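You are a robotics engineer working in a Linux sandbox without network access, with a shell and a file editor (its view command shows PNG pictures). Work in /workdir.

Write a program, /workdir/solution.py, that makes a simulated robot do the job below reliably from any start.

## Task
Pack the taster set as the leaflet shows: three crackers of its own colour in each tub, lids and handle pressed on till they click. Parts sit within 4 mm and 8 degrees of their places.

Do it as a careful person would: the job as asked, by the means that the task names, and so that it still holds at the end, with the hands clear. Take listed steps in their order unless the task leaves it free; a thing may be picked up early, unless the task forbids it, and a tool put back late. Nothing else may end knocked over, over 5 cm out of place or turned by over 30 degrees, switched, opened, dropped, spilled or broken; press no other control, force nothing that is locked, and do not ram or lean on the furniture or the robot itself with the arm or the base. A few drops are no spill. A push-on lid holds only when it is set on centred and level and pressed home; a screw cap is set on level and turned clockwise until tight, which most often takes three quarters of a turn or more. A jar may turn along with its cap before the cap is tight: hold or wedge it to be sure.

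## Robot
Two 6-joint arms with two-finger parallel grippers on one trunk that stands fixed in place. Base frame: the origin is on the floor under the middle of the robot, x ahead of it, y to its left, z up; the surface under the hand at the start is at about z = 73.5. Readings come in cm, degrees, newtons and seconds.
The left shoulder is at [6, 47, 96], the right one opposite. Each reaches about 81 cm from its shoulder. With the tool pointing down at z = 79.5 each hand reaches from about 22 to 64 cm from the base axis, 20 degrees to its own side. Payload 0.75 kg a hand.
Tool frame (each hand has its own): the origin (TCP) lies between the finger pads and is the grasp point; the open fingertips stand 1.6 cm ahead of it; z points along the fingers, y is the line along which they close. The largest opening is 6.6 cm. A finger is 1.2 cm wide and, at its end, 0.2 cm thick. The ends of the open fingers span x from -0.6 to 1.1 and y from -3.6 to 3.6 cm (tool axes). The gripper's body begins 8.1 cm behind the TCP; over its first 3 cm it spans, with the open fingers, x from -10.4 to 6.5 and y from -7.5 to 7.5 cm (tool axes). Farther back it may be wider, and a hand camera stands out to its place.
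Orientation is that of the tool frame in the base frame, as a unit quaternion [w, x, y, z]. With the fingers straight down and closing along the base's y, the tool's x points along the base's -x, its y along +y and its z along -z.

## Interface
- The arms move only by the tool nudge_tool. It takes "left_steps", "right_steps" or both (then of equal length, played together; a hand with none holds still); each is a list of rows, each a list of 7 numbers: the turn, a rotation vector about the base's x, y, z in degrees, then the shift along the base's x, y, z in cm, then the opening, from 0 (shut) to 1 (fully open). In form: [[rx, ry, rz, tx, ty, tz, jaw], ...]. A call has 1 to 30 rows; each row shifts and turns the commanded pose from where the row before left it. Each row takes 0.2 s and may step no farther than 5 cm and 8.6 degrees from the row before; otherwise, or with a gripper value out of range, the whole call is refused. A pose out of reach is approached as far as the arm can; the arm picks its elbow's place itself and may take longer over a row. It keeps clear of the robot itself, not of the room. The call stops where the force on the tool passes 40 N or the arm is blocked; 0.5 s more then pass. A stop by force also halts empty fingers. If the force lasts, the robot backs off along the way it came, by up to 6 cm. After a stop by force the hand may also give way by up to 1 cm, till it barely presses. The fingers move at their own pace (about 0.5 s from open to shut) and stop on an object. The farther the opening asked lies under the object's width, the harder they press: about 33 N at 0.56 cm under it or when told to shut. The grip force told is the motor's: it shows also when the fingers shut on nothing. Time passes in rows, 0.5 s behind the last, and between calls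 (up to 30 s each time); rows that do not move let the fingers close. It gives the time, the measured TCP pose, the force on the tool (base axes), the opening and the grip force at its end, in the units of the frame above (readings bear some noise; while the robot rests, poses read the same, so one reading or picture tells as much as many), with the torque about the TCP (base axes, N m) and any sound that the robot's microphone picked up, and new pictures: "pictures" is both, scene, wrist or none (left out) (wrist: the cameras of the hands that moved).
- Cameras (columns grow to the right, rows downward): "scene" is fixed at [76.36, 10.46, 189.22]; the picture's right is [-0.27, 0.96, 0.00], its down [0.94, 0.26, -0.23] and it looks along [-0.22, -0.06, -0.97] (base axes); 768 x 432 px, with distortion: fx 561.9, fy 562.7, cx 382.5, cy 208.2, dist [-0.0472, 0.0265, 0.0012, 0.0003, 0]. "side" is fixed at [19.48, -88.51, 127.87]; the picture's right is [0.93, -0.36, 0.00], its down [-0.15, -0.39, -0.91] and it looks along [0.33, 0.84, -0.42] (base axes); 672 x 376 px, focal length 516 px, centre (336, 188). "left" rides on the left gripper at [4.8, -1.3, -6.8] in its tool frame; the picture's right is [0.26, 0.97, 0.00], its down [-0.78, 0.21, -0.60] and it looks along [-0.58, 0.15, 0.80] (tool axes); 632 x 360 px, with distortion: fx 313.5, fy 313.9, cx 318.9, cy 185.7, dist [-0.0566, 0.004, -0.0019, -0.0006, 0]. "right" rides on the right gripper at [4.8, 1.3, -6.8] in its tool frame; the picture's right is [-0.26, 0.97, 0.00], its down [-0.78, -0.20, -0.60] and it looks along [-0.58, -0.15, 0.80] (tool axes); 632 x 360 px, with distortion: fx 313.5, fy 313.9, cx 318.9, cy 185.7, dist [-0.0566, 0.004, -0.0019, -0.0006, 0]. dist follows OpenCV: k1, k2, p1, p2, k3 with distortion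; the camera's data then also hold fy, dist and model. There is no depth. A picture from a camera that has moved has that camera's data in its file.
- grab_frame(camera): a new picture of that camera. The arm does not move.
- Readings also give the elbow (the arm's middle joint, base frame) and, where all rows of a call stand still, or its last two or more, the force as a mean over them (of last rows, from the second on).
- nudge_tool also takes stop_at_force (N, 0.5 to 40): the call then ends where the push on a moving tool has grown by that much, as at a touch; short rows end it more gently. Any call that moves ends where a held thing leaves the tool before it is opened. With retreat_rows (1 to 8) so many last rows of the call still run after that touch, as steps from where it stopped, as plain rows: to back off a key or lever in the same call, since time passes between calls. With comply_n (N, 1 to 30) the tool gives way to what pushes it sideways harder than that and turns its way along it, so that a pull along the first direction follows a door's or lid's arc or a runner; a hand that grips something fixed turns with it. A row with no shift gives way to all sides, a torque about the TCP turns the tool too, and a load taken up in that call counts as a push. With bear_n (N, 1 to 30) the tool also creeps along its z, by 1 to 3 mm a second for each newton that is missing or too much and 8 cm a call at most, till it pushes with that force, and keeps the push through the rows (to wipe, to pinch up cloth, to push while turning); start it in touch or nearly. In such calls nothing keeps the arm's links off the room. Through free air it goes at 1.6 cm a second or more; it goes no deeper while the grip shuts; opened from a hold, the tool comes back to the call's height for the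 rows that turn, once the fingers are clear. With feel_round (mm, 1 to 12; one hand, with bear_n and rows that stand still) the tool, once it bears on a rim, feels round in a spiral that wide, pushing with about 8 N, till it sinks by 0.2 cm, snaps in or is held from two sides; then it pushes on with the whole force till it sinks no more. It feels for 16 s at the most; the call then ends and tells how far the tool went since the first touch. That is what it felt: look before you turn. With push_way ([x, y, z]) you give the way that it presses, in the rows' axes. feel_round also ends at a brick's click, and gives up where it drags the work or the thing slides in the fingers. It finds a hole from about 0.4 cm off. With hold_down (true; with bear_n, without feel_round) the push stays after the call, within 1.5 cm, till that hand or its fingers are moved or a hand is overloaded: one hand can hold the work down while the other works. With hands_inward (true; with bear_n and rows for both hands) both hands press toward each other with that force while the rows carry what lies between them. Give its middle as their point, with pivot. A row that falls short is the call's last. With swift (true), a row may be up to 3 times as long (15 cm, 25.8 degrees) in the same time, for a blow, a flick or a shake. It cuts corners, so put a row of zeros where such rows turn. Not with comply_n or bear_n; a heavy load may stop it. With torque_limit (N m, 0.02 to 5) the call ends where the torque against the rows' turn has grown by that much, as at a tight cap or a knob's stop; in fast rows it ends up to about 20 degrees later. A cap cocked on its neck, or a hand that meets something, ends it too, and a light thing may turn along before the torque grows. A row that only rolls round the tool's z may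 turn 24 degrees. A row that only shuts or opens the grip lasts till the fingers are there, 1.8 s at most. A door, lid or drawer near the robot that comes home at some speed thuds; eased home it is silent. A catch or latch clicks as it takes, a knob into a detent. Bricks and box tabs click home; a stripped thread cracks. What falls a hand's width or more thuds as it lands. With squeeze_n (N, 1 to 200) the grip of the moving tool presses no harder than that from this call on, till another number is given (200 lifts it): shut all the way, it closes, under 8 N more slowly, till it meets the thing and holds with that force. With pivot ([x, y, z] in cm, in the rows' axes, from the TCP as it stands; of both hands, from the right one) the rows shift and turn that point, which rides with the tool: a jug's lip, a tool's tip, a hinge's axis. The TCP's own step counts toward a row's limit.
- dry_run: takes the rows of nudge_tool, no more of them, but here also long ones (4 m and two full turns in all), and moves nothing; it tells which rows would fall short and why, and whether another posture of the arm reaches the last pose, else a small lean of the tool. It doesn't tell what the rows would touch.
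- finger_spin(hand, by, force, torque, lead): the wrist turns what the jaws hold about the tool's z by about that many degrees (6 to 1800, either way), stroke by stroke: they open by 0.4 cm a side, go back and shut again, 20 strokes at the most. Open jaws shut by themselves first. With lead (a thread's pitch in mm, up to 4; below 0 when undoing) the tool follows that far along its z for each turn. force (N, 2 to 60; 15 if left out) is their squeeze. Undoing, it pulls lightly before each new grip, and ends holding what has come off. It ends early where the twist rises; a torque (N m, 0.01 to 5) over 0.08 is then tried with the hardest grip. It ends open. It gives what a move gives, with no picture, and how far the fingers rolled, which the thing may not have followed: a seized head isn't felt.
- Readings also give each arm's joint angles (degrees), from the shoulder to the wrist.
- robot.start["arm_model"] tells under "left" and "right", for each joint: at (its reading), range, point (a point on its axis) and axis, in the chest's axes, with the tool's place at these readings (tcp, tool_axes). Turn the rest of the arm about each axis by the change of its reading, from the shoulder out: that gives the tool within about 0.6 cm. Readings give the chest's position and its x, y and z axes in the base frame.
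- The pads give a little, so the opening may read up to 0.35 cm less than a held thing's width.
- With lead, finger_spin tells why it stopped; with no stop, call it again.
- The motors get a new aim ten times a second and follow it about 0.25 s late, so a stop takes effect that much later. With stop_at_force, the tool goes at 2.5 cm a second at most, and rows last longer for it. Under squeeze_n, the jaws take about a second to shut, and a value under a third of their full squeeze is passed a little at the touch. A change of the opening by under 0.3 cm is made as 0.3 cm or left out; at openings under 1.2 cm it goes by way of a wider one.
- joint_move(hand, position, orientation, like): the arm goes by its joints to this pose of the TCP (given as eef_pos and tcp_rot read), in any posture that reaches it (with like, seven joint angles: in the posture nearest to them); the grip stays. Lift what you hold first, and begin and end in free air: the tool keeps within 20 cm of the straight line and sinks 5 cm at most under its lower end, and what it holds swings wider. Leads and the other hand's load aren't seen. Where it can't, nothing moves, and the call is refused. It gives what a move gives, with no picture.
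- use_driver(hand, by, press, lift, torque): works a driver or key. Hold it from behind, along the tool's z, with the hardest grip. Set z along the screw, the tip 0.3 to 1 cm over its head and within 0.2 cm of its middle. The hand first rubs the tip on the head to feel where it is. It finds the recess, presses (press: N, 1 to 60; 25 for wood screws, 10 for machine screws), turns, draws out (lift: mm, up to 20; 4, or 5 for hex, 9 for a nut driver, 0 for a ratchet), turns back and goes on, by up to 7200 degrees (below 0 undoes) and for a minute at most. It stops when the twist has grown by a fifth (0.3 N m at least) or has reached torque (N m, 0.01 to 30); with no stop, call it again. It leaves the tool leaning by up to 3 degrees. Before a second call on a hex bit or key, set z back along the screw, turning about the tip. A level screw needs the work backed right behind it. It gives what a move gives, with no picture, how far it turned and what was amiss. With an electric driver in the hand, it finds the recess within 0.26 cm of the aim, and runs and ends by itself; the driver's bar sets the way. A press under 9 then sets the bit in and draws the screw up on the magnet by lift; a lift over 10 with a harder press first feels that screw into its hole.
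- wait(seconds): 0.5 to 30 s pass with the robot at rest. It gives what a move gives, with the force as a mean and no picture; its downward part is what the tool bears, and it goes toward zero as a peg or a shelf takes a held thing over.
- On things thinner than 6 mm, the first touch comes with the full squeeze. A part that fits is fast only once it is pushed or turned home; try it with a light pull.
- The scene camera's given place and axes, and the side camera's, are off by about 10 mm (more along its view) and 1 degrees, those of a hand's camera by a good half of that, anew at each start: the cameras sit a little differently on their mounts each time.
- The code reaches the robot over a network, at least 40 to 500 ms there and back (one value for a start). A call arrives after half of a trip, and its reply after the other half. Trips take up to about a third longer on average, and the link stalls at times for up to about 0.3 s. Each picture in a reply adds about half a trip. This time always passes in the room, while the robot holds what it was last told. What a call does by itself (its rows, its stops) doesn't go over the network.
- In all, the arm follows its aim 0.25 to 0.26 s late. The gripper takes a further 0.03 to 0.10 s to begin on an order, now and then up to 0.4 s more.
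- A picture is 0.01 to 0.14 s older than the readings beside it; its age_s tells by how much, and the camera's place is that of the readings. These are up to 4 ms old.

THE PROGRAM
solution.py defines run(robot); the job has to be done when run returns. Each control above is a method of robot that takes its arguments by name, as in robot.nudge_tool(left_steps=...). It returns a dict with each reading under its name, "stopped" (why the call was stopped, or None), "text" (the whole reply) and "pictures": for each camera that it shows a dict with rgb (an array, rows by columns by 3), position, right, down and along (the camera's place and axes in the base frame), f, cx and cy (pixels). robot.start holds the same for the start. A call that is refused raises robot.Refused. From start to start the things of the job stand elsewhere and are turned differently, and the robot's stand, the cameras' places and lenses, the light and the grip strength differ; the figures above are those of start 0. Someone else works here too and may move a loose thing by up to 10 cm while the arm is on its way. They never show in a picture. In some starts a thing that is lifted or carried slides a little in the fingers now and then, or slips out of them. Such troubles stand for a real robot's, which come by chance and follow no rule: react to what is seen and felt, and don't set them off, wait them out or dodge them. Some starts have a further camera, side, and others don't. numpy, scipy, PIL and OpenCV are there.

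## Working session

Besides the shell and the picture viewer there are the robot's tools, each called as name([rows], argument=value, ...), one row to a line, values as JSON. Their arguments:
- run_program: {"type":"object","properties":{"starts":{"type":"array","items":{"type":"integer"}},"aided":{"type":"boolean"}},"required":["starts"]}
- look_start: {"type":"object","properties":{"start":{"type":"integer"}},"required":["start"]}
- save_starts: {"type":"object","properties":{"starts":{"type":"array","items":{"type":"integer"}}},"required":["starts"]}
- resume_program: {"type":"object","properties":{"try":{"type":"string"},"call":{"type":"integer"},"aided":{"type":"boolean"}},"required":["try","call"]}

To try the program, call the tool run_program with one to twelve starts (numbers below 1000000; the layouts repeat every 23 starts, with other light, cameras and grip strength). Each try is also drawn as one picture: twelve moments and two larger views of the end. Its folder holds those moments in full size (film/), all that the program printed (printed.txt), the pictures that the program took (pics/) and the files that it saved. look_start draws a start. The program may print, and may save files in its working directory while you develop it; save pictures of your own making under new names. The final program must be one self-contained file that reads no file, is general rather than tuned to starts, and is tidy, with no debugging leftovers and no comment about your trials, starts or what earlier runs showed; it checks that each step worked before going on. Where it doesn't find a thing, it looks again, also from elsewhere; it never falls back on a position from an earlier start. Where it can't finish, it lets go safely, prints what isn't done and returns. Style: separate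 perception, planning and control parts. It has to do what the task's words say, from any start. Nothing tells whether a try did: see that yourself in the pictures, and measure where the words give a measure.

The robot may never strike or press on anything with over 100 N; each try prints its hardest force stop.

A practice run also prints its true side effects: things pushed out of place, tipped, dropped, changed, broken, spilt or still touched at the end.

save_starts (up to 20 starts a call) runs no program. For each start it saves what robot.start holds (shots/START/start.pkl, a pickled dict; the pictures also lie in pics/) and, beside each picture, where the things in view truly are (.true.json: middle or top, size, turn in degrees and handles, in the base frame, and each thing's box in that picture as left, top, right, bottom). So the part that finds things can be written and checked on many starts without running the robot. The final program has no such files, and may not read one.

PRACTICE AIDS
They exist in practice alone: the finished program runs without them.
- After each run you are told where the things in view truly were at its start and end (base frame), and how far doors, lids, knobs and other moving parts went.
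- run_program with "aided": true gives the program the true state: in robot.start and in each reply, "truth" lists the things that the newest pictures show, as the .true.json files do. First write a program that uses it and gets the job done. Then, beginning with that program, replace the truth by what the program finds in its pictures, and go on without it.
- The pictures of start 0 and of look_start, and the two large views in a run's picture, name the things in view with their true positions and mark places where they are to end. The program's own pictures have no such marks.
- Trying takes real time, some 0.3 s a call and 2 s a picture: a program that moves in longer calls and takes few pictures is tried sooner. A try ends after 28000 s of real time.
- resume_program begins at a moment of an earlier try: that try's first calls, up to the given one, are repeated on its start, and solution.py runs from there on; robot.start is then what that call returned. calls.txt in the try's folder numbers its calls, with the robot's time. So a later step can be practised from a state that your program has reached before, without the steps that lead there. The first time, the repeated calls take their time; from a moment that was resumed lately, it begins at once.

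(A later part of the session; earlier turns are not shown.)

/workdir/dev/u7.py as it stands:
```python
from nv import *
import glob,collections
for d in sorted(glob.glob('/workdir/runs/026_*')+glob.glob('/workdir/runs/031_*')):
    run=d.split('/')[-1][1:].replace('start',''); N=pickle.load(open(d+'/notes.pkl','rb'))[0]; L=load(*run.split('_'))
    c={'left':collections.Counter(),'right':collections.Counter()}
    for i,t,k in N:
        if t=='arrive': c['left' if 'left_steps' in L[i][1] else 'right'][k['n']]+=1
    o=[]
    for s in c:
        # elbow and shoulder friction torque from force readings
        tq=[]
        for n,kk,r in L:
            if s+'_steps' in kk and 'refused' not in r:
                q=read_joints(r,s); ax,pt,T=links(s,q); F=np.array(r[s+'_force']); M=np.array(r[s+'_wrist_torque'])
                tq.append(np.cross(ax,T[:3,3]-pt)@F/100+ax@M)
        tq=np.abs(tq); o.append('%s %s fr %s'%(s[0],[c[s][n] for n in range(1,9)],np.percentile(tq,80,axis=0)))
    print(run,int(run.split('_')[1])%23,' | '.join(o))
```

run_program(starts=[400001,410007,420013,430019,440025,450031,460037,470043,480049,490055,500061,510067], aided=true)

```text
start 400001: the program ran to its end; ended at 731 s after 360 calls; force stops 0; side effects: none; picture: runs/033_start400001/film.png
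truly, at the start (base frame, cm): pink tub carrier middle [40.5, -1.8, 74.7], turned -165.0 degrees; green taster tub middle [33.6, -15.5, 77.1], turned 43.0 degrees; green wheel cracker middle [40.0, 30.1, 74.7], turned -120.0 degrees; green wheel cracker middle [48.3, 20.2, 74.7], turned 152.0 degrees; green wheel cracker middle [49.3, 38.0, 74.7], turned -76.0 degrees; orange taster tub middle [57.3, -26.7, 77.1], turned -145.0 degrees; orange wheel cracker middle [43.0, 19.1, 74.7], turned -84.0 degrees; orange wheel cracker middle [44.1, 36.7, 74.7], turned 99.0 degrees; orange wheel cracker middle [52.1, 27.2, 74.7], turned 82.0 degrees; red taster tub middle [47.8, -21.3, 77.1], turned -174.0 degrees; red wheel cracker middle [38.7, 35.1, 74.7], turned 96.0 degrees; red wheel cracker middle [46.7, 26.0, 74.7], turned -2.0 degrees; red wheel cracker middle [50.6, 32.3, 74.7], turned -175.0 degrees; green taster lid middle [59.8, -35.7, 74.1], turned -107.0 degrees; orange taster lid middle [48.1, -38.8, 74.1], turned 133.0 degrees; red taster lid middle [69.5, -25.9, 74.1], turned -3.0 degrees
truly, at the end (base frame, cm): pink tub carrier middle [27.3, 3.5, 74.7], turned -90.0 degrees; green taster tub middle [27.4, 10.7, 77.8], turned 57.0 degrees; green wheel cracker middle [27.6, 10.2, 75.4], turned -144.0 degrees; green wheel cracker middle [27.1, 11.1, 77.1], turned 115.0 degrees; green wheel cracker middle [27.4, 10.4, 78.7], turned -124.0 degrees; orange taster tub middle [27.3, 3.4, 77.8], turned -101.0 degrees; orange wheel cracker middle [26.9, 3.2, 75.4], turned -173.0 degrees; orange wheel cracker middle [26.7, 3.4, 78.7], turned 55.0 degrees; orange wheel cracker middle [27.9, 3.6, 77.0], turned 39.0 degrees; red taster tub middle [27.2, -3.6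, 77.8], turned -140.0 degrees; red wheel cracker middle [28.3, -3.7, 78.9], turned 86.0 degrees; red wheel cracker middle [26.6, -3.5, 77.1], turned -39.0 degrees; red wheel cracker middle [27.6, -3.8, 75.4], turned 162.0 degrees; green taster lid middle [27.4, 10.7, 81.2], turned -50.0 degrees; orange taster lid middle [27.3, 3.4, 81.2], turned -171.0 degrees; red taster lid middle [27.2, -3.6, 81.2], turned 54.0 degrees
[360] The taster set is packed.
[360] real s 867 cpu 37

start 410007: the program ran to its end; ended at 639 s after 357 calls; force stops 0; side effects: none; picture: runs/033_start410007/film.png
truly, at the start (base frame, cm): pink tub carrier middle [55.6, 0.8, 74.7], turned -96.0 degrees; green taster tub middle [35.8, 3.0, 77.1], turned 21.0 degrees; green wheel cracker middle [42.4, 39.7, 74.7], turned -130.0 degrees; green wheel cracker middle [48.7, 28.4, 74.7], turned 142.0 degrees; green wheel cracker middle [52.9, 45.8, 74.7], turned -86.0 degrees; orange taster tub middle [67.3, -29.8, 77.1], turned -76.0 degrees; orange wheel cracker middle [43.3, 28.2, 74.7], turned -94.0 degrees; orange wheel cracker middle [47.6, 45.4, 74.7], turned 88.0 degrees; orange wheel cracker middle [53.8, 34.6, 74.7], turned 72.0 degrees; red taster tub middle [43.2, -5.5, 77.1], turned -9.0 degrees; red wheel cracker middle [41.9, 44.7, 74.7], turned 85.0 degrees; red wheel cracker middle [48.2, 34.4, 74.7], turned -12.0 degrees; red wheel cracker middle [53.2, 39.9, 74.7], turned 175.0 degrees; green taster lid middle [40.0, -18.6, 74.1], turned 119.0 degrees; orange taster lid middle [37.1, -33.0, 74.1], turned 58.0 degrees; red taster lid middle [53.0, -18.6, 74.1], turned 156.0 degrees
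truly, at the end (base frame, cm): pink tub carrier middle [27.2, 0.2, 74.7], turned -78.0 degrees; green taster tub middle [25.6, 7.3, 77.8], turned 38.0 degrees; green wheel cracker middle [25.5, 7.3, 75.4], turned -147.0 degrees; green wheel cracker middle [24.7, 7.6, 77.6], turned 83.0 degrees; green wheel cracker middle [26.5, 6.9, 77.6], turned -122.0 degrees; orange taster tub middle [27.1, 0.3, 77.8], turned -6.0 degrees; orange wheel cracker middle [26.8, -0.1, 75.4], turned -145.0 degrees; orange wheel cracker middle [27.7, -0.6, 78.9], turned 30.0 degrees; orange wheel cracker middle [26.7, 0.8, 77.1], turned -73.0 degrees; red taster tub middle [28.8, -6.7, 77.8], turned 3.0 degrees; red wheel cracker middle [28.4, -7.8, 78.8], turned -20.0 degrees; red wheel cracker middle [29.1, -6.2, 77.1], turned -46.0 degrees; red wheel cracker middle [28.7, -6.6, 75.4], turned 135.0 degrees; green taster lid middle [25.6, 7.3, 81.2], turned 174.0 degrees; orange taster lid middle [27.1, 0.3, 81.2], turned 100.0 degrees; red taster lid middle [28.8, -6.7, 81.2], turned -174.0 degrees
[357] The taster set is packed.
[357] real s 791 cpu 33

start 420013: the program ran to its end; ended at 829 s after 376 calls; force stops 0; side effects: none; picture: runs/033_start420013/film.png
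truly, at the start (base frame, cm): pink tub carrier middle [48.5, 3.4, 74.7], turned 31.0 degrees; green taster tub middle [63.9, -37.6, 77.1], turned -165.0 degrees; green wheel cracker middle [44.8, 37.4, 74.7], turned -161.0 degrees; green wheel cracker middle [44.7, 24.5, 74.7], turned 112.0 degrees; green wheel cracker middle [57.0, 37.4, 74.7], turned -116.0 degrees; orange taster tub middle [39.2, -21.4, 77.1], turned -111.0 degrees; orange wheel cracker middle [40.0, 27.0, 74.7], turned -124.0 degrees; orange wheel cracker middle [52.3, 39.8, 74.7], turned 58.0 degrees; orange wheel cracker middle [52.2, 27.3, 74.7], turned 42.0 degrees; red taster tub middle [75.2, -35.9, 77.1], turned -24.0 degrees; red wheel cracker middle [47.0, 42.0, 74.7], turned 55.0 degrees; red wheel cracker middle [47.3, 29.9, 74.7], turned -42.0 degrees; red wheel cracker middle [54.4, 32.2, 74.7], turned 145.0 degrees; green taster lid middle [48.4, -12.9, 74.1], turned -35.0 degrees; orange taster lid middle [53.0, -30.7, 74.1], turned -107.0 degrees; red taster lid middle [65.0, -18.6, 74.1], turned 80.0 degrees
truly, at the end (base frame, cm): pink tub carrier middle [28.3, 2.8, 74.7], turned -91.0 degrees; green taster tub middle [28.4, 10.0, 77.8], turned -106.0 degrees; green wheel cracker middle [29.1, 10.5, 78.5], turned 113.0 degrees; green wheel cracker middle [28.8, 10.0, 75.4], turned 71.0 degrees; green wheel cracker middle [27.9, 9.7, 77.1], turned 145.0 degrees; orange taster tub middle [28.3, 2.8, 77.8], turned -82.0 degrees; orange wheel cracker middle [28.0, 3.2, 77.1], turned -25.0 degrees; orange wheel cracker middle [28.7, 3.0, 78.7], turned 129.0 degrees; orange wheel cracker middle [28.1, 2.3, 75.4], turned 34.0 degrees; red taster tub middle [28.3, -4.3,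 77.8], turned 100.0 degrees; red wheel cracker middle [28.9, -4.9, 78.5], turned 26.0 degrees; red wheel cracker middle [28.5, -4.8, 75.4], turned -85.0 degrees; red wheel cracker middle [27.8, -3.9, 77.1], turned 72.0 degrees; green taster lid middle [28.4, 10.0, 81.2], turned -6.0 degrees; orange taster lid middle [28.3, 2.8, 81.2], turned -60.0 degrees; red taster lid middle [28.3, -4.3, 81.2], turned 141.0 degrees
[376] The taster set is packed.
[376] real s 943 cpu 38

start 430019: the program ran to its end; ended at 659 s after 359 calls; force stops 0; side effects: none; picture: runs/033_start430019/film.png
truly, at the start (base frame, cm): pink tub carrier middle [44.2, -5.1, 74.7], turned -6.0 degrees; green taster tub middle [50.5, -23.5, 77.1], turned -12.0 degrees; green wheel cracker middle [41.9, 25.0, 74.7], turned -137.0 degrees; green wheel cracker middle [46.9, 13.0, 74.7], turned 135.0 degrees; green wheel cracker middle [53.1, 29.8, 74.7], turned -93.0 degrees; orange taster tub middle [34.5, -30.5, 77.1], turned -106.0 degrees; orange wheel cracker middle [41.6, 13.5, 74.7], turned -101.0 degrees; orange wheel cracker middle [47.8, 30.1, 74.7], turned 81.0 degrees; orange wheel cracker middle [52.7, 18.6, 74.7], turned 65.0 degrees; red taster tub middle [72.8, -30.4, 77.1], turned -22.0 degrees; red wheel cracker middle [42.1, 30.0, 74.7], turned 79.0 degrees; red wheel cracker middle [47.2, 19.0, 74.7], turned -19.0 degrees; red wheel cracker middle [52.8, 23.9, 74.7], turned 168.0 degrees; green taster lid middle [50.4, -36.4, 74.1], turned 166.0 degrees; orange taster lid middle [60.4, -18.1, 74.1], turned 45.0 degrees; red taster lid middle [62.7, -30.7, 74.1], turned -54.0 degrees
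truly, at the end (base frame, cm): pink tub carrier middle [28.9, 2.4, 74.7], turned 90.0 degrees; green taster tub middle [28.8, -4.8, 77.8], turned 21.0 degrees; green wheel cracker middle [28.3, -4.6, 78.3], turned -147.0 degrees; green wheel cracker middle [28.1, -4.3, 75.8], turned 38.0 degrees; green wheel cracker middle [29.5, -5.4, 76.8], turned -129.0 degrees; orange taster tub middle [29.0, 2.3, 77.8], turned -73.0 degrees; orange wheel cracker middle [29.2, 1.8, 75.4], turned -122.0 degrees; orange wheel cracker middle [29.6, 1.7, 78.6], turned 37.0 degrees; orange wheel cracker middle [28.5, 3.0, 77.0], turned 37.0 degrees; red taster tub middle [28.9, 9.5, 77.8], turned 44.0 degrees; red wheel cracker middle [28.9, 8.6, 78.5], turned 30.0 degrees; red wheel cracker middle [28.8, 10.1, 77.1], turned 71.0 degrees; red wheel cracker middle [29.0, 9.0, 75.4], turned -139.0 degrees; green taster lid middle [28.8, -4.8, 81.2], turned -147.0 degrees; orange taster lid middle [29.0, 2.3, 81.2], turned 76.0 degrees; red taster lid middle [28.9, 9.5, 81.2], turned -2.0 degrees
[359] The taster set is packed.
[359] real s 805 cpu 38

start 440025: the program ran to its end; ended at 749 s after 348 calls; force stops 0; side effects: none; picture: runs/033_start440025/film.png
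truly, at the start (base frame, cm): pink tub carrier middle [54.8, -3.4, 74.7], turned -84.0 degrees; green taster tub middle [35.3, -21.6, 77.1], turned -74.0 degrees; green wheel cracker middle [41.3, 29.0, 74.7], turned -130.0 degrees; green wheel cracker middle [47.7, 17.7, 74.7], turned 142.0 degrees; green wheel cracker middle [51.8, 35.1, 74.7], turned -86.0 degrees; orange taster tub middle [50.1, -41.8, 77.1], turned 57.0 degrees; orange wheel cracker middle [42.3, 17.6, 74.7], turned -94.0 degrees; orange wheel cracker middle [46.4, 34.8, 74.7], turned 89.0 degrees; orange wheel cracker middle [52.7, 24.0, 74.7], turned 72.0 degrees; red taster tub middle [40.9, -8.6, 77.1], turned 153.0 degrees; red wheel cracker middle [40.8, 34.0, 74.7], turned 86.0 degrees; red wheel cracker middle [47.2, 23.8, 74.7], turned -12.0 degrees; red wheel cracker middle [52.1, 29.3, 74.7], turned 175.0 degrees; green taster lid middle [61.2, -40.7, 74.1], turned -93.0 degrees; orange taster lid middle [73.7, -29.4, 74.1], turned -171.0 degrees; red taster lid middle [55.3, -28.4, 74.1], turned -123.0 degrees
truly, at the end (base frame, cm): pink tub carrier middle [30.9, 3.1, 74.7], turned -90.0 degrees; green taster tub middle [30.8, 10.3, 77.8], turned -83.0 degrees; green wheel cracker middle [31.2, 11.0, 76.0], turned -180.0 degrees; green wheel cracker middle [30.9, 9.3, 76.0], turned -178.0 degrees; green wheel cracker middle [30.6, 9.9, 78.2], turned -123.0 degrees; orange taster tub middle [30.8, 3.0, 77.8], turned 113.0 degrees; orange wheel cracker middle [31.1, 2.7, 75.4], turned -125.0 degrees; orange wheel cracker middle [31.0, 2.4, 78.7], turned 41.0 degrees; orange wheel cracker middle [30.3, 3.4, 77.1], turned 25.0 degrees; red taster tub middle [31.0, -4.1,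 77.8], turned 166.0 degrees; red wheel cracker middle [30.7, -4.4, 78.3], turned 47.0 degrees; red wheel cracker middle [31.9, -4.1, 76.3], turned -43.0 degrees; red wheel cracker middle [30.2, -4.1, 75.9], turned 36.0 degrees; green taster lid middle [30.8, 10.3, 81.2], turned -33.0 degrees; orange taster lid middle [30.8, 3.0, 81.2], turned -65.0 degrees; red taster lid middle [31.0, -4.1, 81.2], turned -83.0 degrees
[348] The taster set is packed.
[348] real s 887 cpu 34

start 450031: the program ran to its end; ended at 741 s after 357 calls; force stops 0; side effects: none; picture: runs/033_start450031/film.png
truly, at the start (base frame, cm): pink tub carrier middle [48.0, 7.0, 74.7], turned 166.0 degrees; green taster tub middle [48.0, -27.0, 77.1], turned -109.0 degrees; green wheel cracker middle [54.2, 40.5, 74.7], turned -139.0 degrees; green wheel cracker middle [58.7, 28.4, 74.7], turned 133.0 degrees; green wheel cracker middle [65.5, 44.9, 74.7], turned -95.0 degrees; orange taster tub middle [49.3, -42.6, 77.1], turned -132.0 degrees; orange wheel cracker middle [53.4, 29.0, 74.7], turned -103.0 degrees; orange wheel cracker middle [60.2, 45.4, 74.7], turned 80.0 degrees; orange wheel cracker middle [64.7, 33.8, 74.7], turned 63.0 degrees; red taster tub middle [45.2, -11.8, 77.1], turned 145.0 degrees; red wheel cracker middle [54.5, 45.6, 74.7], turned 77.0 degrees; red wheel cracker middle [59.2, 34.4, 74.7], turned -21.0 degrees; red wheel cracker middle [64.9, 39.1, 74.7], turned 166.0 degrees; green taster lid middle [71.9, -32.0, 74.1], turned 122.0 degrees; orange taster lid middle [57.4, -6.8, 74.1], turned 162.0 degrees; red taster lid middle [66.3, -18.7, 74.1], turned -160.0 degrees
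truly, at the end (base frame, cm): pink tub carrier middle [28.5, 2.2, 74.7], turned 89.0 degrees; green taster tub middle [28.4, -4.9, 77.8], turned -72.0 degrees; green wheel cracker middle [28.3, -5.5, 77.1], turned 166.0 degrees; green wheel cracker middle [28.5, -4.4, 75.4], turned 106.0 degrees; green wheel cracker middle [28.7, -4.3, 78.7], turned -163.0 degrees; orange taster tub middle [28.5, 2.1, 77.8], turned -75.0 degrees; orange wheel cracker middle [28.2, 1.7, 75.4], turned -145.0 degrees; orange wheel cracker middle [28.2, 1.3, 78.5], turned 16.0 degrees; orange wheel cracker middle [28.7, 2.7, 77.1], turned -3.0 degrees; red taster tub middle [28.7, 9.4, 77.8], turned -177.0 degrees; red wheel cracker middle [28.6, 8.5, 78.5], turned 7.0 degrees; red wheel cracker middle [28.6, 9.0, 75.4], turned -32.0 degrees; red wheel cracker middle [28.7, 10.0, 77.1], turned 96.0 degrees; green taster lid middle [28.4, -4.9, 81.2], turned -118.0 degrees; orange taster lid middle [28.5, 2.1, 81.2], turned -172.0 degrees; red taster lid middle [28.7, 9.4, 81.2], turned -118.0 degrees
[357] The taster set is packed.
[357] real s 879 cpu 39

start 460037: the program ran to its end; ended at 700 s after 380 calls; force stops 0; side effects: none; picture: runs/033_start460037/film.png
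truly, at the start (base frame, cm): pink tub carrier middle [54.8, -1.2, 74.7], turned -89.0 degrees; green taster tub middle [70.9, -30.8, 77.1], turned 28.0 degrees; green wheel cracker middle [53.1, 38.5, 74.7], turned -138.0 degrees; green wheel cracker middle [57.9, 26.5, 74.7], turned 134.0 degrees; green wheel cracker middle [64.3, 43.2, 74.7], turned -93.0 degrees; orange taster tub middle [66.5, -19.8, 77.1], turned 37.0 degrees; orange wheel cracker middle [52.5, 27.1, 74.7], turned -102.0 degrees; orange wheel cracker middle [59.0, 43.6, 74.7], turned 81.0 degrees; orange wheel cracker middle [63.7, 32.0, 74.7], turned 65.0 degrees; red taster tub middle [57.8, -21.8, 77.1], turned -107.0 degrees; red wheel cracker middle [53.3, 43.6, 74.7], turned 78.0 degrees; red wheel cracker middle [58.2, 32.5, 74.7], turned -20.0 degrees; red wheel cracker middle [63.9, 37.3, 74.7], turned 167.0 degrees; green taster lid middle [51.6, -30.8, 74.1], turned 21.0 degrees; orange taster lid middle [43.2, -0.9, 74.1], turned 32.0 degrees; red taster lid middle [44.8, -20.5, 74.1], turned -32.0 degrees
truly, at the end (base frame, cm): pink tub carrier middle [30.2, 5.3, 74.7], turned -91.0 degrees; green taster tub middle [30.4, 12.4, 77.8], turned 81.0 degrees; green wheel cracker middle [30.8, 13.2, 78.5], turned -138.0 degrees; green wheel cracker middle [30.9, 12.6, 75.4], turned -32.0 degrees; green wheel cracker middle [30.2, 11.8, 77.1], turned 42.0 degrees; orange taster tub middle [30.3, 5.2, 77.8], turned 88.0 degrees; orange wheel cracker middle [30.3, 5.9, 77.6], turned 163.0 degrees; orange wheel cracker middle [30.5, 5.6, 75.4], turned 13.0 degrees; orange wheel cracker middle [29.9, 4.2, 77.4], turned -16.0 degrees; red taster tub middle [30.1, -1.8, 77.8],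 turned -71.0 degrees; red wheel cracker middle [29.5, -1.1, 77.6], turned 28.0 degrees; red wheel cracker middle [30.5, -2.7, 77.6], turned 172.0 degrees; red wheel cracker middle [29.9, -1.5, 75.4], turned 132.0 degrees; green taster lid middle [30.4, 12.4, 81.2], turned 93.0 degrees; orange taster lid middle [30.3, 5.2, 81.2], turned 57.0 degrees; red taster lid middle [30.1, -1.8, 81.2], turned -4.0 degrees
[380] The taster set is packed.
[380] real s 854 cpu 36

start 470043: the program ran to its end; ended at 698 s after 357 calls; force stops 0; side effects: none; picture: runs/033_start470043/film.png
truly, at the start (base frame, cm): pink tub carrier middle [45.3, 3.0, 74.7], turned 178.0 degrees; green taster tub middle [42.6, -25.7, 77.1], turned 43.0 degrees; green wheel cracker middle [44.6, 33.2, 74.7], turned -163.0 degrees; green wheel cracker middle [43.8, 20.2, 74.7], turned 109.0 degrees; green wheel cracker middle [56.7, 32.6, 74.7], turned -119.0 degrees; orange taster tub middle [50.4, -37.4, 77.1], turned -163.0 degrees; orange wheel cracker middle [39.2, 23.0, 74.7], turned -127.0 degrees; orange wheel cracker middle [52.1, 35.2, 74.7], turned 56.0 degrees; orange wheel cracker middle [51.4, 22.7, 74.7], turned 39.0 degrees; red taster tub middle [54.5, -26.7, 77.1], turned 42.0 degrees; red wheel cracker middle [47.0, 37.7, 74.7], turned 53.0 degrees; red wheel cracker middle [46.7, 25.6, 74.7], turned -45.0 degrees; red wheel cracker middle [53.8, 27.5, 74.7], turned 142.0 degrees; green taster lid middle [69.8, -39.4, 74.1], turned 50.0 degrees; orange taster lid middle [68.8, -17.4, 74.1], turned 1.0 degrees; red taster lid middle [45.6, -9.9, 74.1], turned -35.0 degrees
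truly, at the end (base frame, cm): pink tub carrier middle [28.8, 2.8, 74.7], turned 90.0 degrees; green taster tub middle [28.9, -4.3, 77.8], turned 75.0 degrees; green wheel cracker middle [29.7, -4.5, 78.5], turned 97.0 degrees; green wheel cracker middle [29.3, -4.2, 75.4], turned 84.0 degrees; green wheel cracker middle [28.3, -4.2, 77.1], turned -36.0 degrees; orange taster tub middle [28.9, 2.8, 77.8], turned -109.0 degrees; orange wheel cracker middle [28.4, 2.0, 76.0], turned 143.0 degrees; orange wheel cracker middle [29.5, 2.8, 78.1], turned 2.0 degrees; orange wheel cracker middle [29.3, 3.6, 76.0], turned 11.0 degrees; red taster tub middle [28.7, 10.0, 77.8], turned 88.0 degrees; red wheel cracker middle [27.9, 9.3, 78.9], turned -52.0 degrees; red wheel cracker middle [28.2, 10.0, 75.4], turned -69.0 degrees; red wheel cracker middle [29.3, 10.1, 77.1], turned 32.0 degrees; green taster lid middle [28.9, -4.3, 81.2], turned 105.0 degrees; orange taster lid middle [28.9, 2.8, 81.2], turned 65.0 degrees; red taster lid middle [28.7, 10.0, 81.2], turned -10.0 degrees
[357] The taster set is packed.
[357] real s 860 cpu 40

start 480049: the program ran to its end; ended at 780 s after 409 calls; force stops 0; side effects: none; picture: runs/033_start480049/film.png
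truly, at the start (base frame, cm): pink tub carrier middle [52.8, 0.4, 74.7], turned -102.0 degrees; green taster tub middle [59.0, -36.1, 77.1], turned 113.0 degrees; green wheel cracker middle [44.8, 34.2, 74.7], turned -133.0 degrees; green wheel cracker middle [50.6, 22.7, 74.7], turned 139.0 degrees; green wheel cracker middle [55.6, 39.9, 74.7], turned -88.0 degrees; orange taster tub middle [41.3, -39.0, 77.1], turned -119.0 degrees; orange wheel cracker middle [45.3, 22.8, 74.7], turned -97.0 degrees; orange wheel cracker middle [50.3, 39.8, 74.7], turned 86.0 degrees; orange wheel cracker middle [56.0, 28.7, 74.7], turned 70.0 degrees; red taster tub middle [34.6, -13.9, 77.1], turned -13.0 degrees; red wheel cracker middle [44.6, 39.3, 74.7], turned 83.0 degrees; red wheel cracker middle [50.4, 28.7, 74.7], turned -15.0 degrees; red wheel cracker middle [55.6, 34.0, 74.7], turned 172.0 degrees; green taster lid middle [70.9, -38.7, 74.1], turned 1.0 degrees; orange taster lid middle [57.3, -19.7, 74.1], turned -112.0 degrees; red taster lid middle [70.6, -29.7, 74.1], turned 100.0 degrees
truly, at the end (base frame, cm): pink tub carrier middle [30.9, 6.1, 74.7], turned -90.0 degrees; green taster tub middle [30.9, 13.4, 77.8], turned 158.0 degrees; green wheel cracker middle [31.1, 13.8, 75.4], turned -152.0 degrees; green wheel cracker middle [31.1, 13.5, 78.7], turned 114.0 degrees; green wheel cracker middle [31.0, 12.8, 77.1], turned 90.0 degrees; orange taster tub middle [30.9, 6.2, 77.8], turned -71.0 degrees; orange wheel cracker middle [31.0, 5.9, 75.4], turned -127.0 degrees; orange wheel cracker middle [30.5, 5.4, 78.5], turned 22.0 degrees; orange wheel cracker middle [31.1, 6.8, 77.1], turned 45.0 degrees; red taster tub middle [30.9, -1.0, 77.8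], turned 0.0 degrees; red wheel cracker middle [30.4, -1.3, 75.4], turned -26.0 degrees; red wheel cracker middle [31.2, -0.5, 77.1], turned 81.0 degrees; green taster lid middle [30.9, 13.4, 81.2], turned 60.0 degrees; orange taster lid middle [30.9, 6.2, 81.2], turned -77.0 degrees; red taster lid middle [30.9, -1.0, 81.2], turned 156.0 degrees; pink carrier handle middle [30.9, 6.1, 80.2], turned -90.0 degrees
[37] !! stopped in row 5 (right hand): the held thing left the tool; the commanded pose is now the measured one None
[37] Packing the green tub: the pink carrier has slipped out of the fingers.
[409] The taster set is packed.
[409] real s 910 cpu 47

start 490055: the program ran to its end; ended at 695 s after 369 calls; force stops 0; side effects: none; picture: runs/033_start490055/film.png
truly, at the start (base frame, cm): pink tub carrier middle [46.0, 1.9, 74.7], turned -16.0 degrees; green taster tub middle [55.2, -19.6, 77.1], turned 29.0 degrees; green wheel cracker middle [51.0, 39.2, 74.7], turned -151.0 degrees; green wheel cracker middle [53.0, 26.4, 74.7], turned 122.0 degrees; green wheel cracker middle [63.0, 41.2, 74.7], turned -106.0 degrees; orange taster tub middle [35.6, -21.4, 77.1], turned 111.0 degrees; orange wheel cracker middle [48.0, 28.1, 74.7], turned -115.0 degrees; orange wheel cracker middle [57.9, 42.7, 74.7], turned 68.0 degrees; orange wheel cracker middle [59.9, 30.4, 74.7], turned 52.0 degrees; red taster tub middle [51.9, 14.8, 77.1], turned 3.0 degrees; red wheel cracker middle [52.4, 44.1, 74.7], turned 65.0 degrees; red wheel cracker middle [54.7, 32.2, 74.7], turned -33.0 degrees; red wheel cracker middle [61.3, 35.6, 74.7], turned 154.0 degrees; green taster lid middle [55.4, -34.3, 74.1], turned -21.0 degrees;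 orange taster lid middle [64.7, -19.5, 74.1], turned -69.0 degrees; red taster lid middle [67.9, -35.8, 74.1], turned -148.0 degrees
truly, at the end (base frame, cm): pink tub carrier middle [28.9, 2.9, 74.7], turned -90.0 degrees; green taster tub middle [28.9, 10.0, 77.8], turned 68.0 degrees; green wheel cracker middle [28.2, 9.7, 78.5], turned 114.0 degrees; green wheel cracker middle [28.4, 9.7, 75.8], turned -74.0 degrees; green wheel cracker middle [29.5, 10.4, 76.9], turned -123.0 degrees; orange taster tub middle [29.0, 2.8, 77.8], turned 135.0 degrees; orange wheel cracker middle [29.4, 2.5, 75.4], turned -108.0 degrees; orange wheel cracker middle [29.8, 2.6, 78.5], turned 20.0 degrees; orange wheel cracker middle [28.5, 3.2, 77.1], turned 44.0 degrees; red taster tub middle [28.9, -4.3, 77.8], turned -29.0 degrees; red wheel cracker middle [28.9, -3.5, 77.6], turned 27.0 degrees; red wheel cracker middle [28.7, -3.9, 75.4], turned -128.0 degrees; red wheel cracker middle [29.5, -5.2, 77.3], turned 39.0 degrees; green taster lid middle [28.9, 10.0, 81.2], turned 33.0 degrees; orange taster lid middle [29.0, 2.8, 81.2], turned -29.0 degrees; red taster lid middle [28.9, -4.3, 81.2], turned -96.0 degrees
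[369] The taster set is packed.
[369] real s 825 cpu 34

start 500061: the program ran to its end; ended at 811 s after 344 calls; force stops 0; side effects: none; picture: runs/033_start500061/film.png
truly, at the start (base frame, cm): pink tub carrier middle [44.1, 14.0, 74.7], turned 3.0 degrees; green taster tub middle [58.4, -24.0, 77.1], turned -174.0 degrees; green wheel cracker middle [42.9, 36.8, 74.7], turned -107.0 degrees; green wheel cracker middle [53.3, 29.0, 74.7], turned 166.0 degrees; green wheel cracker middle [50.1, 46.7, 74.7], turned -62.0 degrees; orange taster tub middle [42.0, -14.0, 77.1], turned -119.0 degrees; orange wheel cracker middle [48.4, 26.8, 74.7], turned -70.0 degrees; orange wheel cracker middle [45.3, 44.2, 74.7], turned 112.0 degrees; orange wheel cracker middle [55.4, 36.8, 74.7], turned 96.0 degrees; red taster tub middle [51.8, -1.6, 77.1], turned -155.0 degrees; red wheel cracker middle [40.5, 41.3, 74.7], turned 109.0 degrees; red wheel cracker middle [50.4, 34.4, 74.7], turned 12.0 degrees; red wheel cracker middle [52.7, 41.4, 74.7], turned -162.0 degrees; green taster lid middle [70.7, -41.1, 74.1], turned 80.0 degrees; orange taster lid middle [48.4, -37.8, 74.1], turned 150.0 degrees; red taster lid middle [74.7, -30.0, 74.1], turned -64.0 degrees
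truly, at the end (base frame, cm): pink tub carrier middle [28.8, 2.8, 74.7], turned -91.0 degrees; green taster tub middle [29.0, 9.9, 77.8], turned -117.0 degrees; green wheel cracker middle [28.2, 9.2, 77.3], turned -95.0 degrees; green wheel cracker middle [29.3, 10.3, 75.4], turned 115.0 degrees; green wheel cracker middle [29.9, 10.0, 77.7], turned -53.0 degrees; orange taster tub middle [28.8, 2.7, 77.8], turned -96.0 degrees; orange wheel cracker middle [28.7, 2.2, 75.4], turned -125.0 degrees; orange wheel cracker middle [28.8, 1.9, 78.5], turned 54.0 degrees; orange wheel cracker middle [28.8, 3.3, 77.1], turned 21.0 degrees; red taster tub middle [28.7, -4.4, 77.8], turned -124.0 degrees; red wheel cracker middle [28.1, -4.6, 77.1], turned 41.0 degrees; red wheel cracker middle [29.0, -4.1, 75.4], turned -31.0 degrees; red wheel cracker middle [29.5, -4.2, 78.5], turned 128.0 degrees; green taster lid middle [29.0, 9.9, 81.2], turned 144.0 degrees; orange taster lid middle [28.8, 2.7, 81.2], turned -157.0 degrees; red taster lid middle [28.7, -4.4, 81.2], turned 56.0 degrees
[344] The taster set is packed.
[344] real s 948 cpu 37

start 510067: the program ran to its end; ended at 768 s after 362 calls; force stops 0; side effects: none; picture: runs/033_start510067/film.png
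truly, at the start (base frame, cm): pink tub carrier middle [45.0, 3.9, 74.7], turned 174.0 degrees; green taster tub middle [73.1, -26.0, 77.1], turned 51.0 degrees; green wheel cracker middle [43.5, 30.1, 74.7], turned -129.0 degrees; green wheel cracker middle [50.1, 18.9, 74.7], turned 143.0 degrees; green wheel cracker middle [53.9, 36.4, 74.7], turned -85.0 degrees; orange taster tub middle [49.0, -6.8, 77.1], turned 27.0 degrees; orange wheel cracker middle [44.7, 18.7, 74.7], turned -93.0 degrees; orange wheel cracker middle [48.6, 36.0, 74.7], turned 90.0 degrees; orange wheel cracker middle [55.0, 25.2, 74.7], turned 73.0 degrees; red taster tub middle [41.2, -19.0, 77.1], turned 3.0 degrees; red wheel cracker middle [43.0, 35.1, 74.7], turned 87.0 degrees; red wheel cracker middle [49.5, 24.9, 74.7], turned -11.0 degrees; red wheel cracker middle [54.4, 30.5, 74.7], turned 176.0 degrees; green taster lid middle [41.9, -33.0, 74.1], turned -125.0 degrees; orange taster lid middle [49.6, -16.3, 74.1], turned 154.0 degrees; red taster lid middle [54.4, -30.8, 74.1], turned 67.0 degrees
truly, at the end (base frame, cm): pink tub carrier middle [28.4, 3.0, 74.7], turned 90.0 degrees; green taster tub middle [28.3, -4.3, 77.8], turned 167.0 degrees; green wheel cracker middle [28.3, -4.4, 77.1], turned -150.0 degrees; green wheel cracker middle [28.1, -3.8, 75.4], turned 103.0 degrees; green wheel cracker middle [27.9, -3.9, 78.7], turned -135.0 degrees; orange taster tub middle [28.4, 2.9, 77.8], turned 50.0 degrees; orange wheel cracker middle [28.5, 2.7, 75.4], turned -123.0 degrees; orange wheel cracker middle [29.0, 2.8, 78.7], turned 48.0 degrees; orange wheel cracker middle [28.1, 2.4, 77.1], turned 56.0 degrees; red taster tub middle [28.3, 10.1, 77.8],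 turned 34.0 degrees; red wheel cracker middle [28.7, 9.2, 78.5], turned 30.0 degrees; red wheel cracker middle [28.6, 9.7, 75.4], turned -36.0 degrees; red wheel cracker middle [27.9, 10.9, 77.0], turned -177.0 degrees; green taster lid middle [28.3, -4.3, 81.2], turned -85.0 degrees; orange taster lid middle [28.4, 2.9, 81.2], turned -175.0 degrees; red taster lid middle [28.3, 10.1, 81.2], turned 118.0 degrees
[362] The taster set is packed.
[362] real s 919 cpu 39
```

```bash
cd /workdir/dev && grep -n "IN \[\|!!\|Packing\|stock" ../runs/033_start480049/dbg.txt | cut -c1-260; sed -i "s#glob.glob('/workdir/runs/026_\*')+glob.glob('/workdir/runs/031_\*')#glob.glob('/workdir/runs/%s_*'%sys.argv[1])#" u7.py && python u7.py 031 | cut -c1-200;  python u7.py 033 | cut -c1-200; grep -h "!!" ../runs/033_*/dbg.txt | cut -c1-150
```

```text
13:[24] stock green tub ([59.2, -36.2], 0.2); orange tub ([41.4, -39.1], 0.2); red tub ([34.7, -14.1], 0.2); green cracker ([50.6, 22.7], 0.0); orange cracker ([45.3, 22.7], 0.1); red cracker ([50.4, 28.7], 0.0); green cracker ([55.7, 39.9], 0.1); orange crack
20:[37] !! stopped in row 5 (right hand): the held thing left the tool; the commanded pose is now the measured one None
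21:[37] Packing the green tub: the pink carrier has slipped out of the fingers.
29:[55] stock green tub ([59.2, -36.2], 0.2); orange tub ([41.4, -39.2], 0.2); red tub ([34.7, -14.0], 0.2); green cracker ([44.9, 34.3], 0.2); orange cracker ([45.4, 22.8], 0.1); red cracker ([50.4, 28.8], 0.1); green cracker ([55.7, 39.9], 0.1); orange crack
30:[55]   IN []
57:[91]   IN [('otu', [0.0, -0.1, 4.3], 0)]
69:[106]   IN [('rtu', [0.1, -0.1, 4.3], 0)]
81:[124]   IN [('gtu', [0.0, 0.0, 4.3], 0)]
92:[144]   IN [('gtu', [0.0, 0.1, 4.3], 0), ('gcr', [-0.1, 0.0, 1.9], 0)]
103:[162]   IN [('otu', [0.0, -0.1, 4.3], 0), ('ocr', [0.0, -0.1, 1.9], 0)]
114:[179]   IN [('rtu', [0.1, -0.1, 4.3], 0), ('rcr', [0.1, -0.3, 1.9], 0)]
125:[197]   IN [('gtu', [0.0, 0.0, 4.3], 0), ('gcr', [-0.5, 0.2, 1.9], 0), ('gcr', [0.6, 0.1, 3.6], 179)]
136:[214]   IN [('otu', [0.0, -0.1, 4.3], 0), ('ocr', [0.0, -0.1, 1.9], 0), ('ocr', [-0.6, 0.0, 3.6], 0)]
148:[237]   IN [('rtu', [0.1, -0.1, 4.3], 0), ('rcr', [0.4, -0.6, 1.9], 0), ('rcr', [-0.3, 0.2, 3.6], 12)]
159:[254]   IN [('gtu', [0.0, 0.0, 4.3], 0), ('gcr', [-0.5, 0.2, 1.9], 0), ('gcr', [-0.1, 0.2, 5.2], 0), ('gcr', [0.6, 0.1, 3.6], 180)]
170:[271]   IN [('otu', [0.1, -0.1, 4.3], 0), ('ocr', [0.4, 0.1, 1.9], 0), ('ocr', [0.8, -0.5, 5.0], 47), ('ocr', [-0.5, 0.1, 3.6], 4)]
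181:[288]   IN [('rtu', [0.1, -0.1, 4.3], 0), ('rcr', [0.7, -0.5, 5.1], 24), ('rcr', [0.4, -0.6, 1.9], 0), ('rcr', [-0.4, 0.2, 3.6], 0)]
197:[314]   IN [('gtu', [-0.1, 0.0, 4.3], 0), ('gcr', [-0.6, 0.2, 1.9], 0), ('gcr', [-0.2, 0.2, 5.2], 0), ('gcr', [0.5, 0.1, 3.6], 180), ('gli', [-0.1, 0.0, 7.7], 0)]
215:[340]   IN [('otu', [-0.1, 0.0, 4.3], 0), ('ocr', [0.2, 0.2, 1.9], 0), ('ocr', [0.7, -0.4, 5.0], 47), ('ocr', [-0.7, 0.2, 3.6], 3), ('oli', [-0.1, 0.0, 7.7], 0)]
231:[363]   IN [('rtu', [-0.2, 0.0, 4.3], 0), ('rcr', [0.4, -0.4, 5.1], 29), ('rcr', [0.1, -0.5, 1.9], 0), ('rcr', [-0.6, 0.3, 3.6], 1), ('rli', [-0.2, 0.0, 7.7], 0)]
250:[403]   IN []
31_11661 0 l [13, 9, 4, 3, 0, 0, 0, 0] fr [0.43 2.3  3.25 0.15 2.05 0.07] | r [3, 7, 5, 2, 0, 0, 0, 0] fr [0.45 2.53 3.4  0.18 2.2  0.06]
31_123456 15 l [10, 9, 5, 1, 0, 0, 0, 1] fr [0.37 2.19 2.79 0.14 1.96 0.06] | r [12, 0, 4, 0, 0, 0, 0, 0] fr [0.38 2.21 3.34 0.17 2.05 0.07]
31_20011 1 l [5, 7, 6, 5, 0, 0, 0, 0] fr [0.34 2.15 3.19 0.14 2.11 0.06] | r [2, 6, 4, 2, 0, 0, 0, 0] fr [0.38 2.4  3.87 0.16 2.29 0.08]
31_234567 13 l [12, 8, 5, 2, 0, 0, 0, 0] fr [0.37 2.36 2.91 0.15 1.82 0.05] | r [9, 1, 4, 2, 0, 0, 1, 0] fr [0.44 2.46 3.52 0.18 2.17 0.08]
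31_31337 11 l [9, 3, 8, 1, 0, 1, 0, 0] fr [0.38 2.18 3.29 0.16 1.87 0.07] | r [7, 3, 5, 3, 2, 0, 0, 0] fr [0.34 2.33 3.24 0.14 1.95 0.06]
31_345678 11 l [12, 6, 6, 2, 0, 0, 0, 0] fr [0.35 2.21 3.05 0.16 1.83 0.06] | r [12, 2, 2, 2, 1, 0, 0, 0] fr [0.37 2.24 3.29 0.17 2.05 0.07]
31_42424 12 l [12, 4, 4, 3, 0, 0, 0, 0] fr [0.35 2.09 3.24 0.14 1.99 0.07] | r [7, 3, 4, 6, 0, 0, 0, 0] fr [0.48 2.3  3.25 0.19 1.97 0.08]
31_53535 14 l [14, 5, 5, 0, 0, 0, 0, 0] fr [0.43 2.02 3.1  0.14 1.99 0.06] | r [7, 7, 4, 0, 1, 0, 0, 0] fr [0.38 2.3  3.46 0.15 2.2  0.06]
31_64646 16 l [10, 7, 5, 3, 0, 0, 0, 0] fr [0.43 2.21 2.96 0.18 1.79 0.07] | r [14, 2, 3, 2, 0, 0, 0, 0] fr [0.49 2.46 3.56 0.19 2.3  0.06]
31_75757 18 l [16, 9, 0, 2, 0, 0, 0, 0] fr [0.35 2.2  3.38 0.15 1.92 0.05] | r [11, 4, 1, 0, 0, 0, 0, 0] fr [0.51 2.49 3.71 0.2  2.26 0.08]
31_86868 20 l [13, 4, 7, 1, 2, 0, 0, 0] fr [0.41 2.41 3.43 0.14 2.01 0.05] | r [9, 3, 2, 2, 1, 0, 0, 0] fr [0.44 2.27 3.   0.19 2.01 0.07]
31_97979 22 l [14, 9, 2, 1, 0, 0, 0, 0] fr [0.35 2.43 3.45 0.16 1.97 0.06] | r [8, 4, 3, 2, 0, 0, 0, 0] fr [0.41 2.55 3.59 0.14 2.04 0.06]
33_400001 8 l [13, 6, 4, 1, 0, 0, 0, 0] fr [0.35 2.44 3.43 0.17 2.03 0.06] | r [12, 3, 2, 1, 0, 0, 0, 0] fr [0.43 2.37 3.67 0.17 2.2  0.07]
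33_410007 9 l [16, 4, 2, 1, 0, 0, 0, 0] fr [0.45 2.48 3.49 0.16 2.14 0.05] | r [10, 5, 2, 0, 1, 0, 0, 0] fr [0.45 2.39 3.15 0.19 2.02 0.06]
33_420013 10 l [10, 5, 4, 6, 0, 0, 0, 0] fr [0.39 2.17 3.   0.17 1.83 0.06] | r [9, 2, 5, 1, 0, 0, 0, 0] fr [0.46 2.45 4.11 0.17 2.58 0.06]
33_430019 11 l [16, 7, 0, 0, 0, 0, 0, 0] fr [0.4  2.05 3.19 0.16 1.89 0.06] | r [12, 4, 2, 1, 1, 0, 0, 0] fr [0.37 2.32 3.29 0.15 2.04 0.07]
33_440025 12 l [17, 6, 0, 0, 0, 0, 0, 0] fr [0.38 2.1  3.35 0.14 1.99 0.06] | r [14, 4, 1, 0, 0, 0, 0, 0] fr [0.45 2.43 3.15 0.22 2.05 0.07]
33_450031 13 l [13, 9, 1, 1, 0, 0, 0, 0] fr [0.39 2.29 3.37 0.16 2.22 0.05] | r [12, 5, 1, 0, 0, 0, 0, 0] fr [0.41 2.38 3.76 0.16 2.41 0.08]
33_460037 14 l [9, 9, 5, 1, 1, 0, 0, 0] fr [0.36 2.18 3.01 0.15 1.8  0.07] | r [8, 7, 3, 0, 1, 0, 0, 0] fr [0.46 2.51 3.39 0.15 2.04 0.06]
33_470043 15 l [17, 5, 2, 1, 0, 0, 0, 0] fr [0.39 2.33 2.75 0.16 1.84 0.06] | r [10, 3, 1, 1, 1, 0, 0, 0] fr [0.4  2.21 3.26 0.17 2.09 0.07]
33_480049 16 l [10, 6, 7, 0, 1, 0, 0, 0] fr [0.4  2.22 3.39 0.15 2.09 0.06] | r [9, 6, 2, 3, 1, 0, 0, 0] fr [0.43 2.61 3.06 0.14 1.9  0.07]
33_490055 17 l [20, 2, 5, 2, 0, 0, 0, 0] fr [0.36 2.4  3.09 0.16 1.9  0.06] | r [5, 5, 2, 1, 1, 0, 0, 0] fr [0.46 2.26 3.26 0.16 1.98 0.07]
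33_500061 18 l [24, 1, 1, 0, 0, 0, 0, 0] fr [0.34 2.17 3.35 0.14 1.89 0.06] | r [11, 4, 1, 0, 0, 0, 0, 0] fr [0.46 2.7  3.66 0.18 2.06 0.09]
33_510067 19 l [19, 4, 2, 2, 0, 0, 0, 0] fr [0.38 1.99 2.78 0.17 1.74 0.06] | r [9, 3, 3, 1, 0, 1, 0, 0] fr [0.53 2.53 3.3  0.19 2.09 0.06]
[37] !! stopped in row 5 (right hand): the held thing left the tool; the commanded pose is now the measured one None
```

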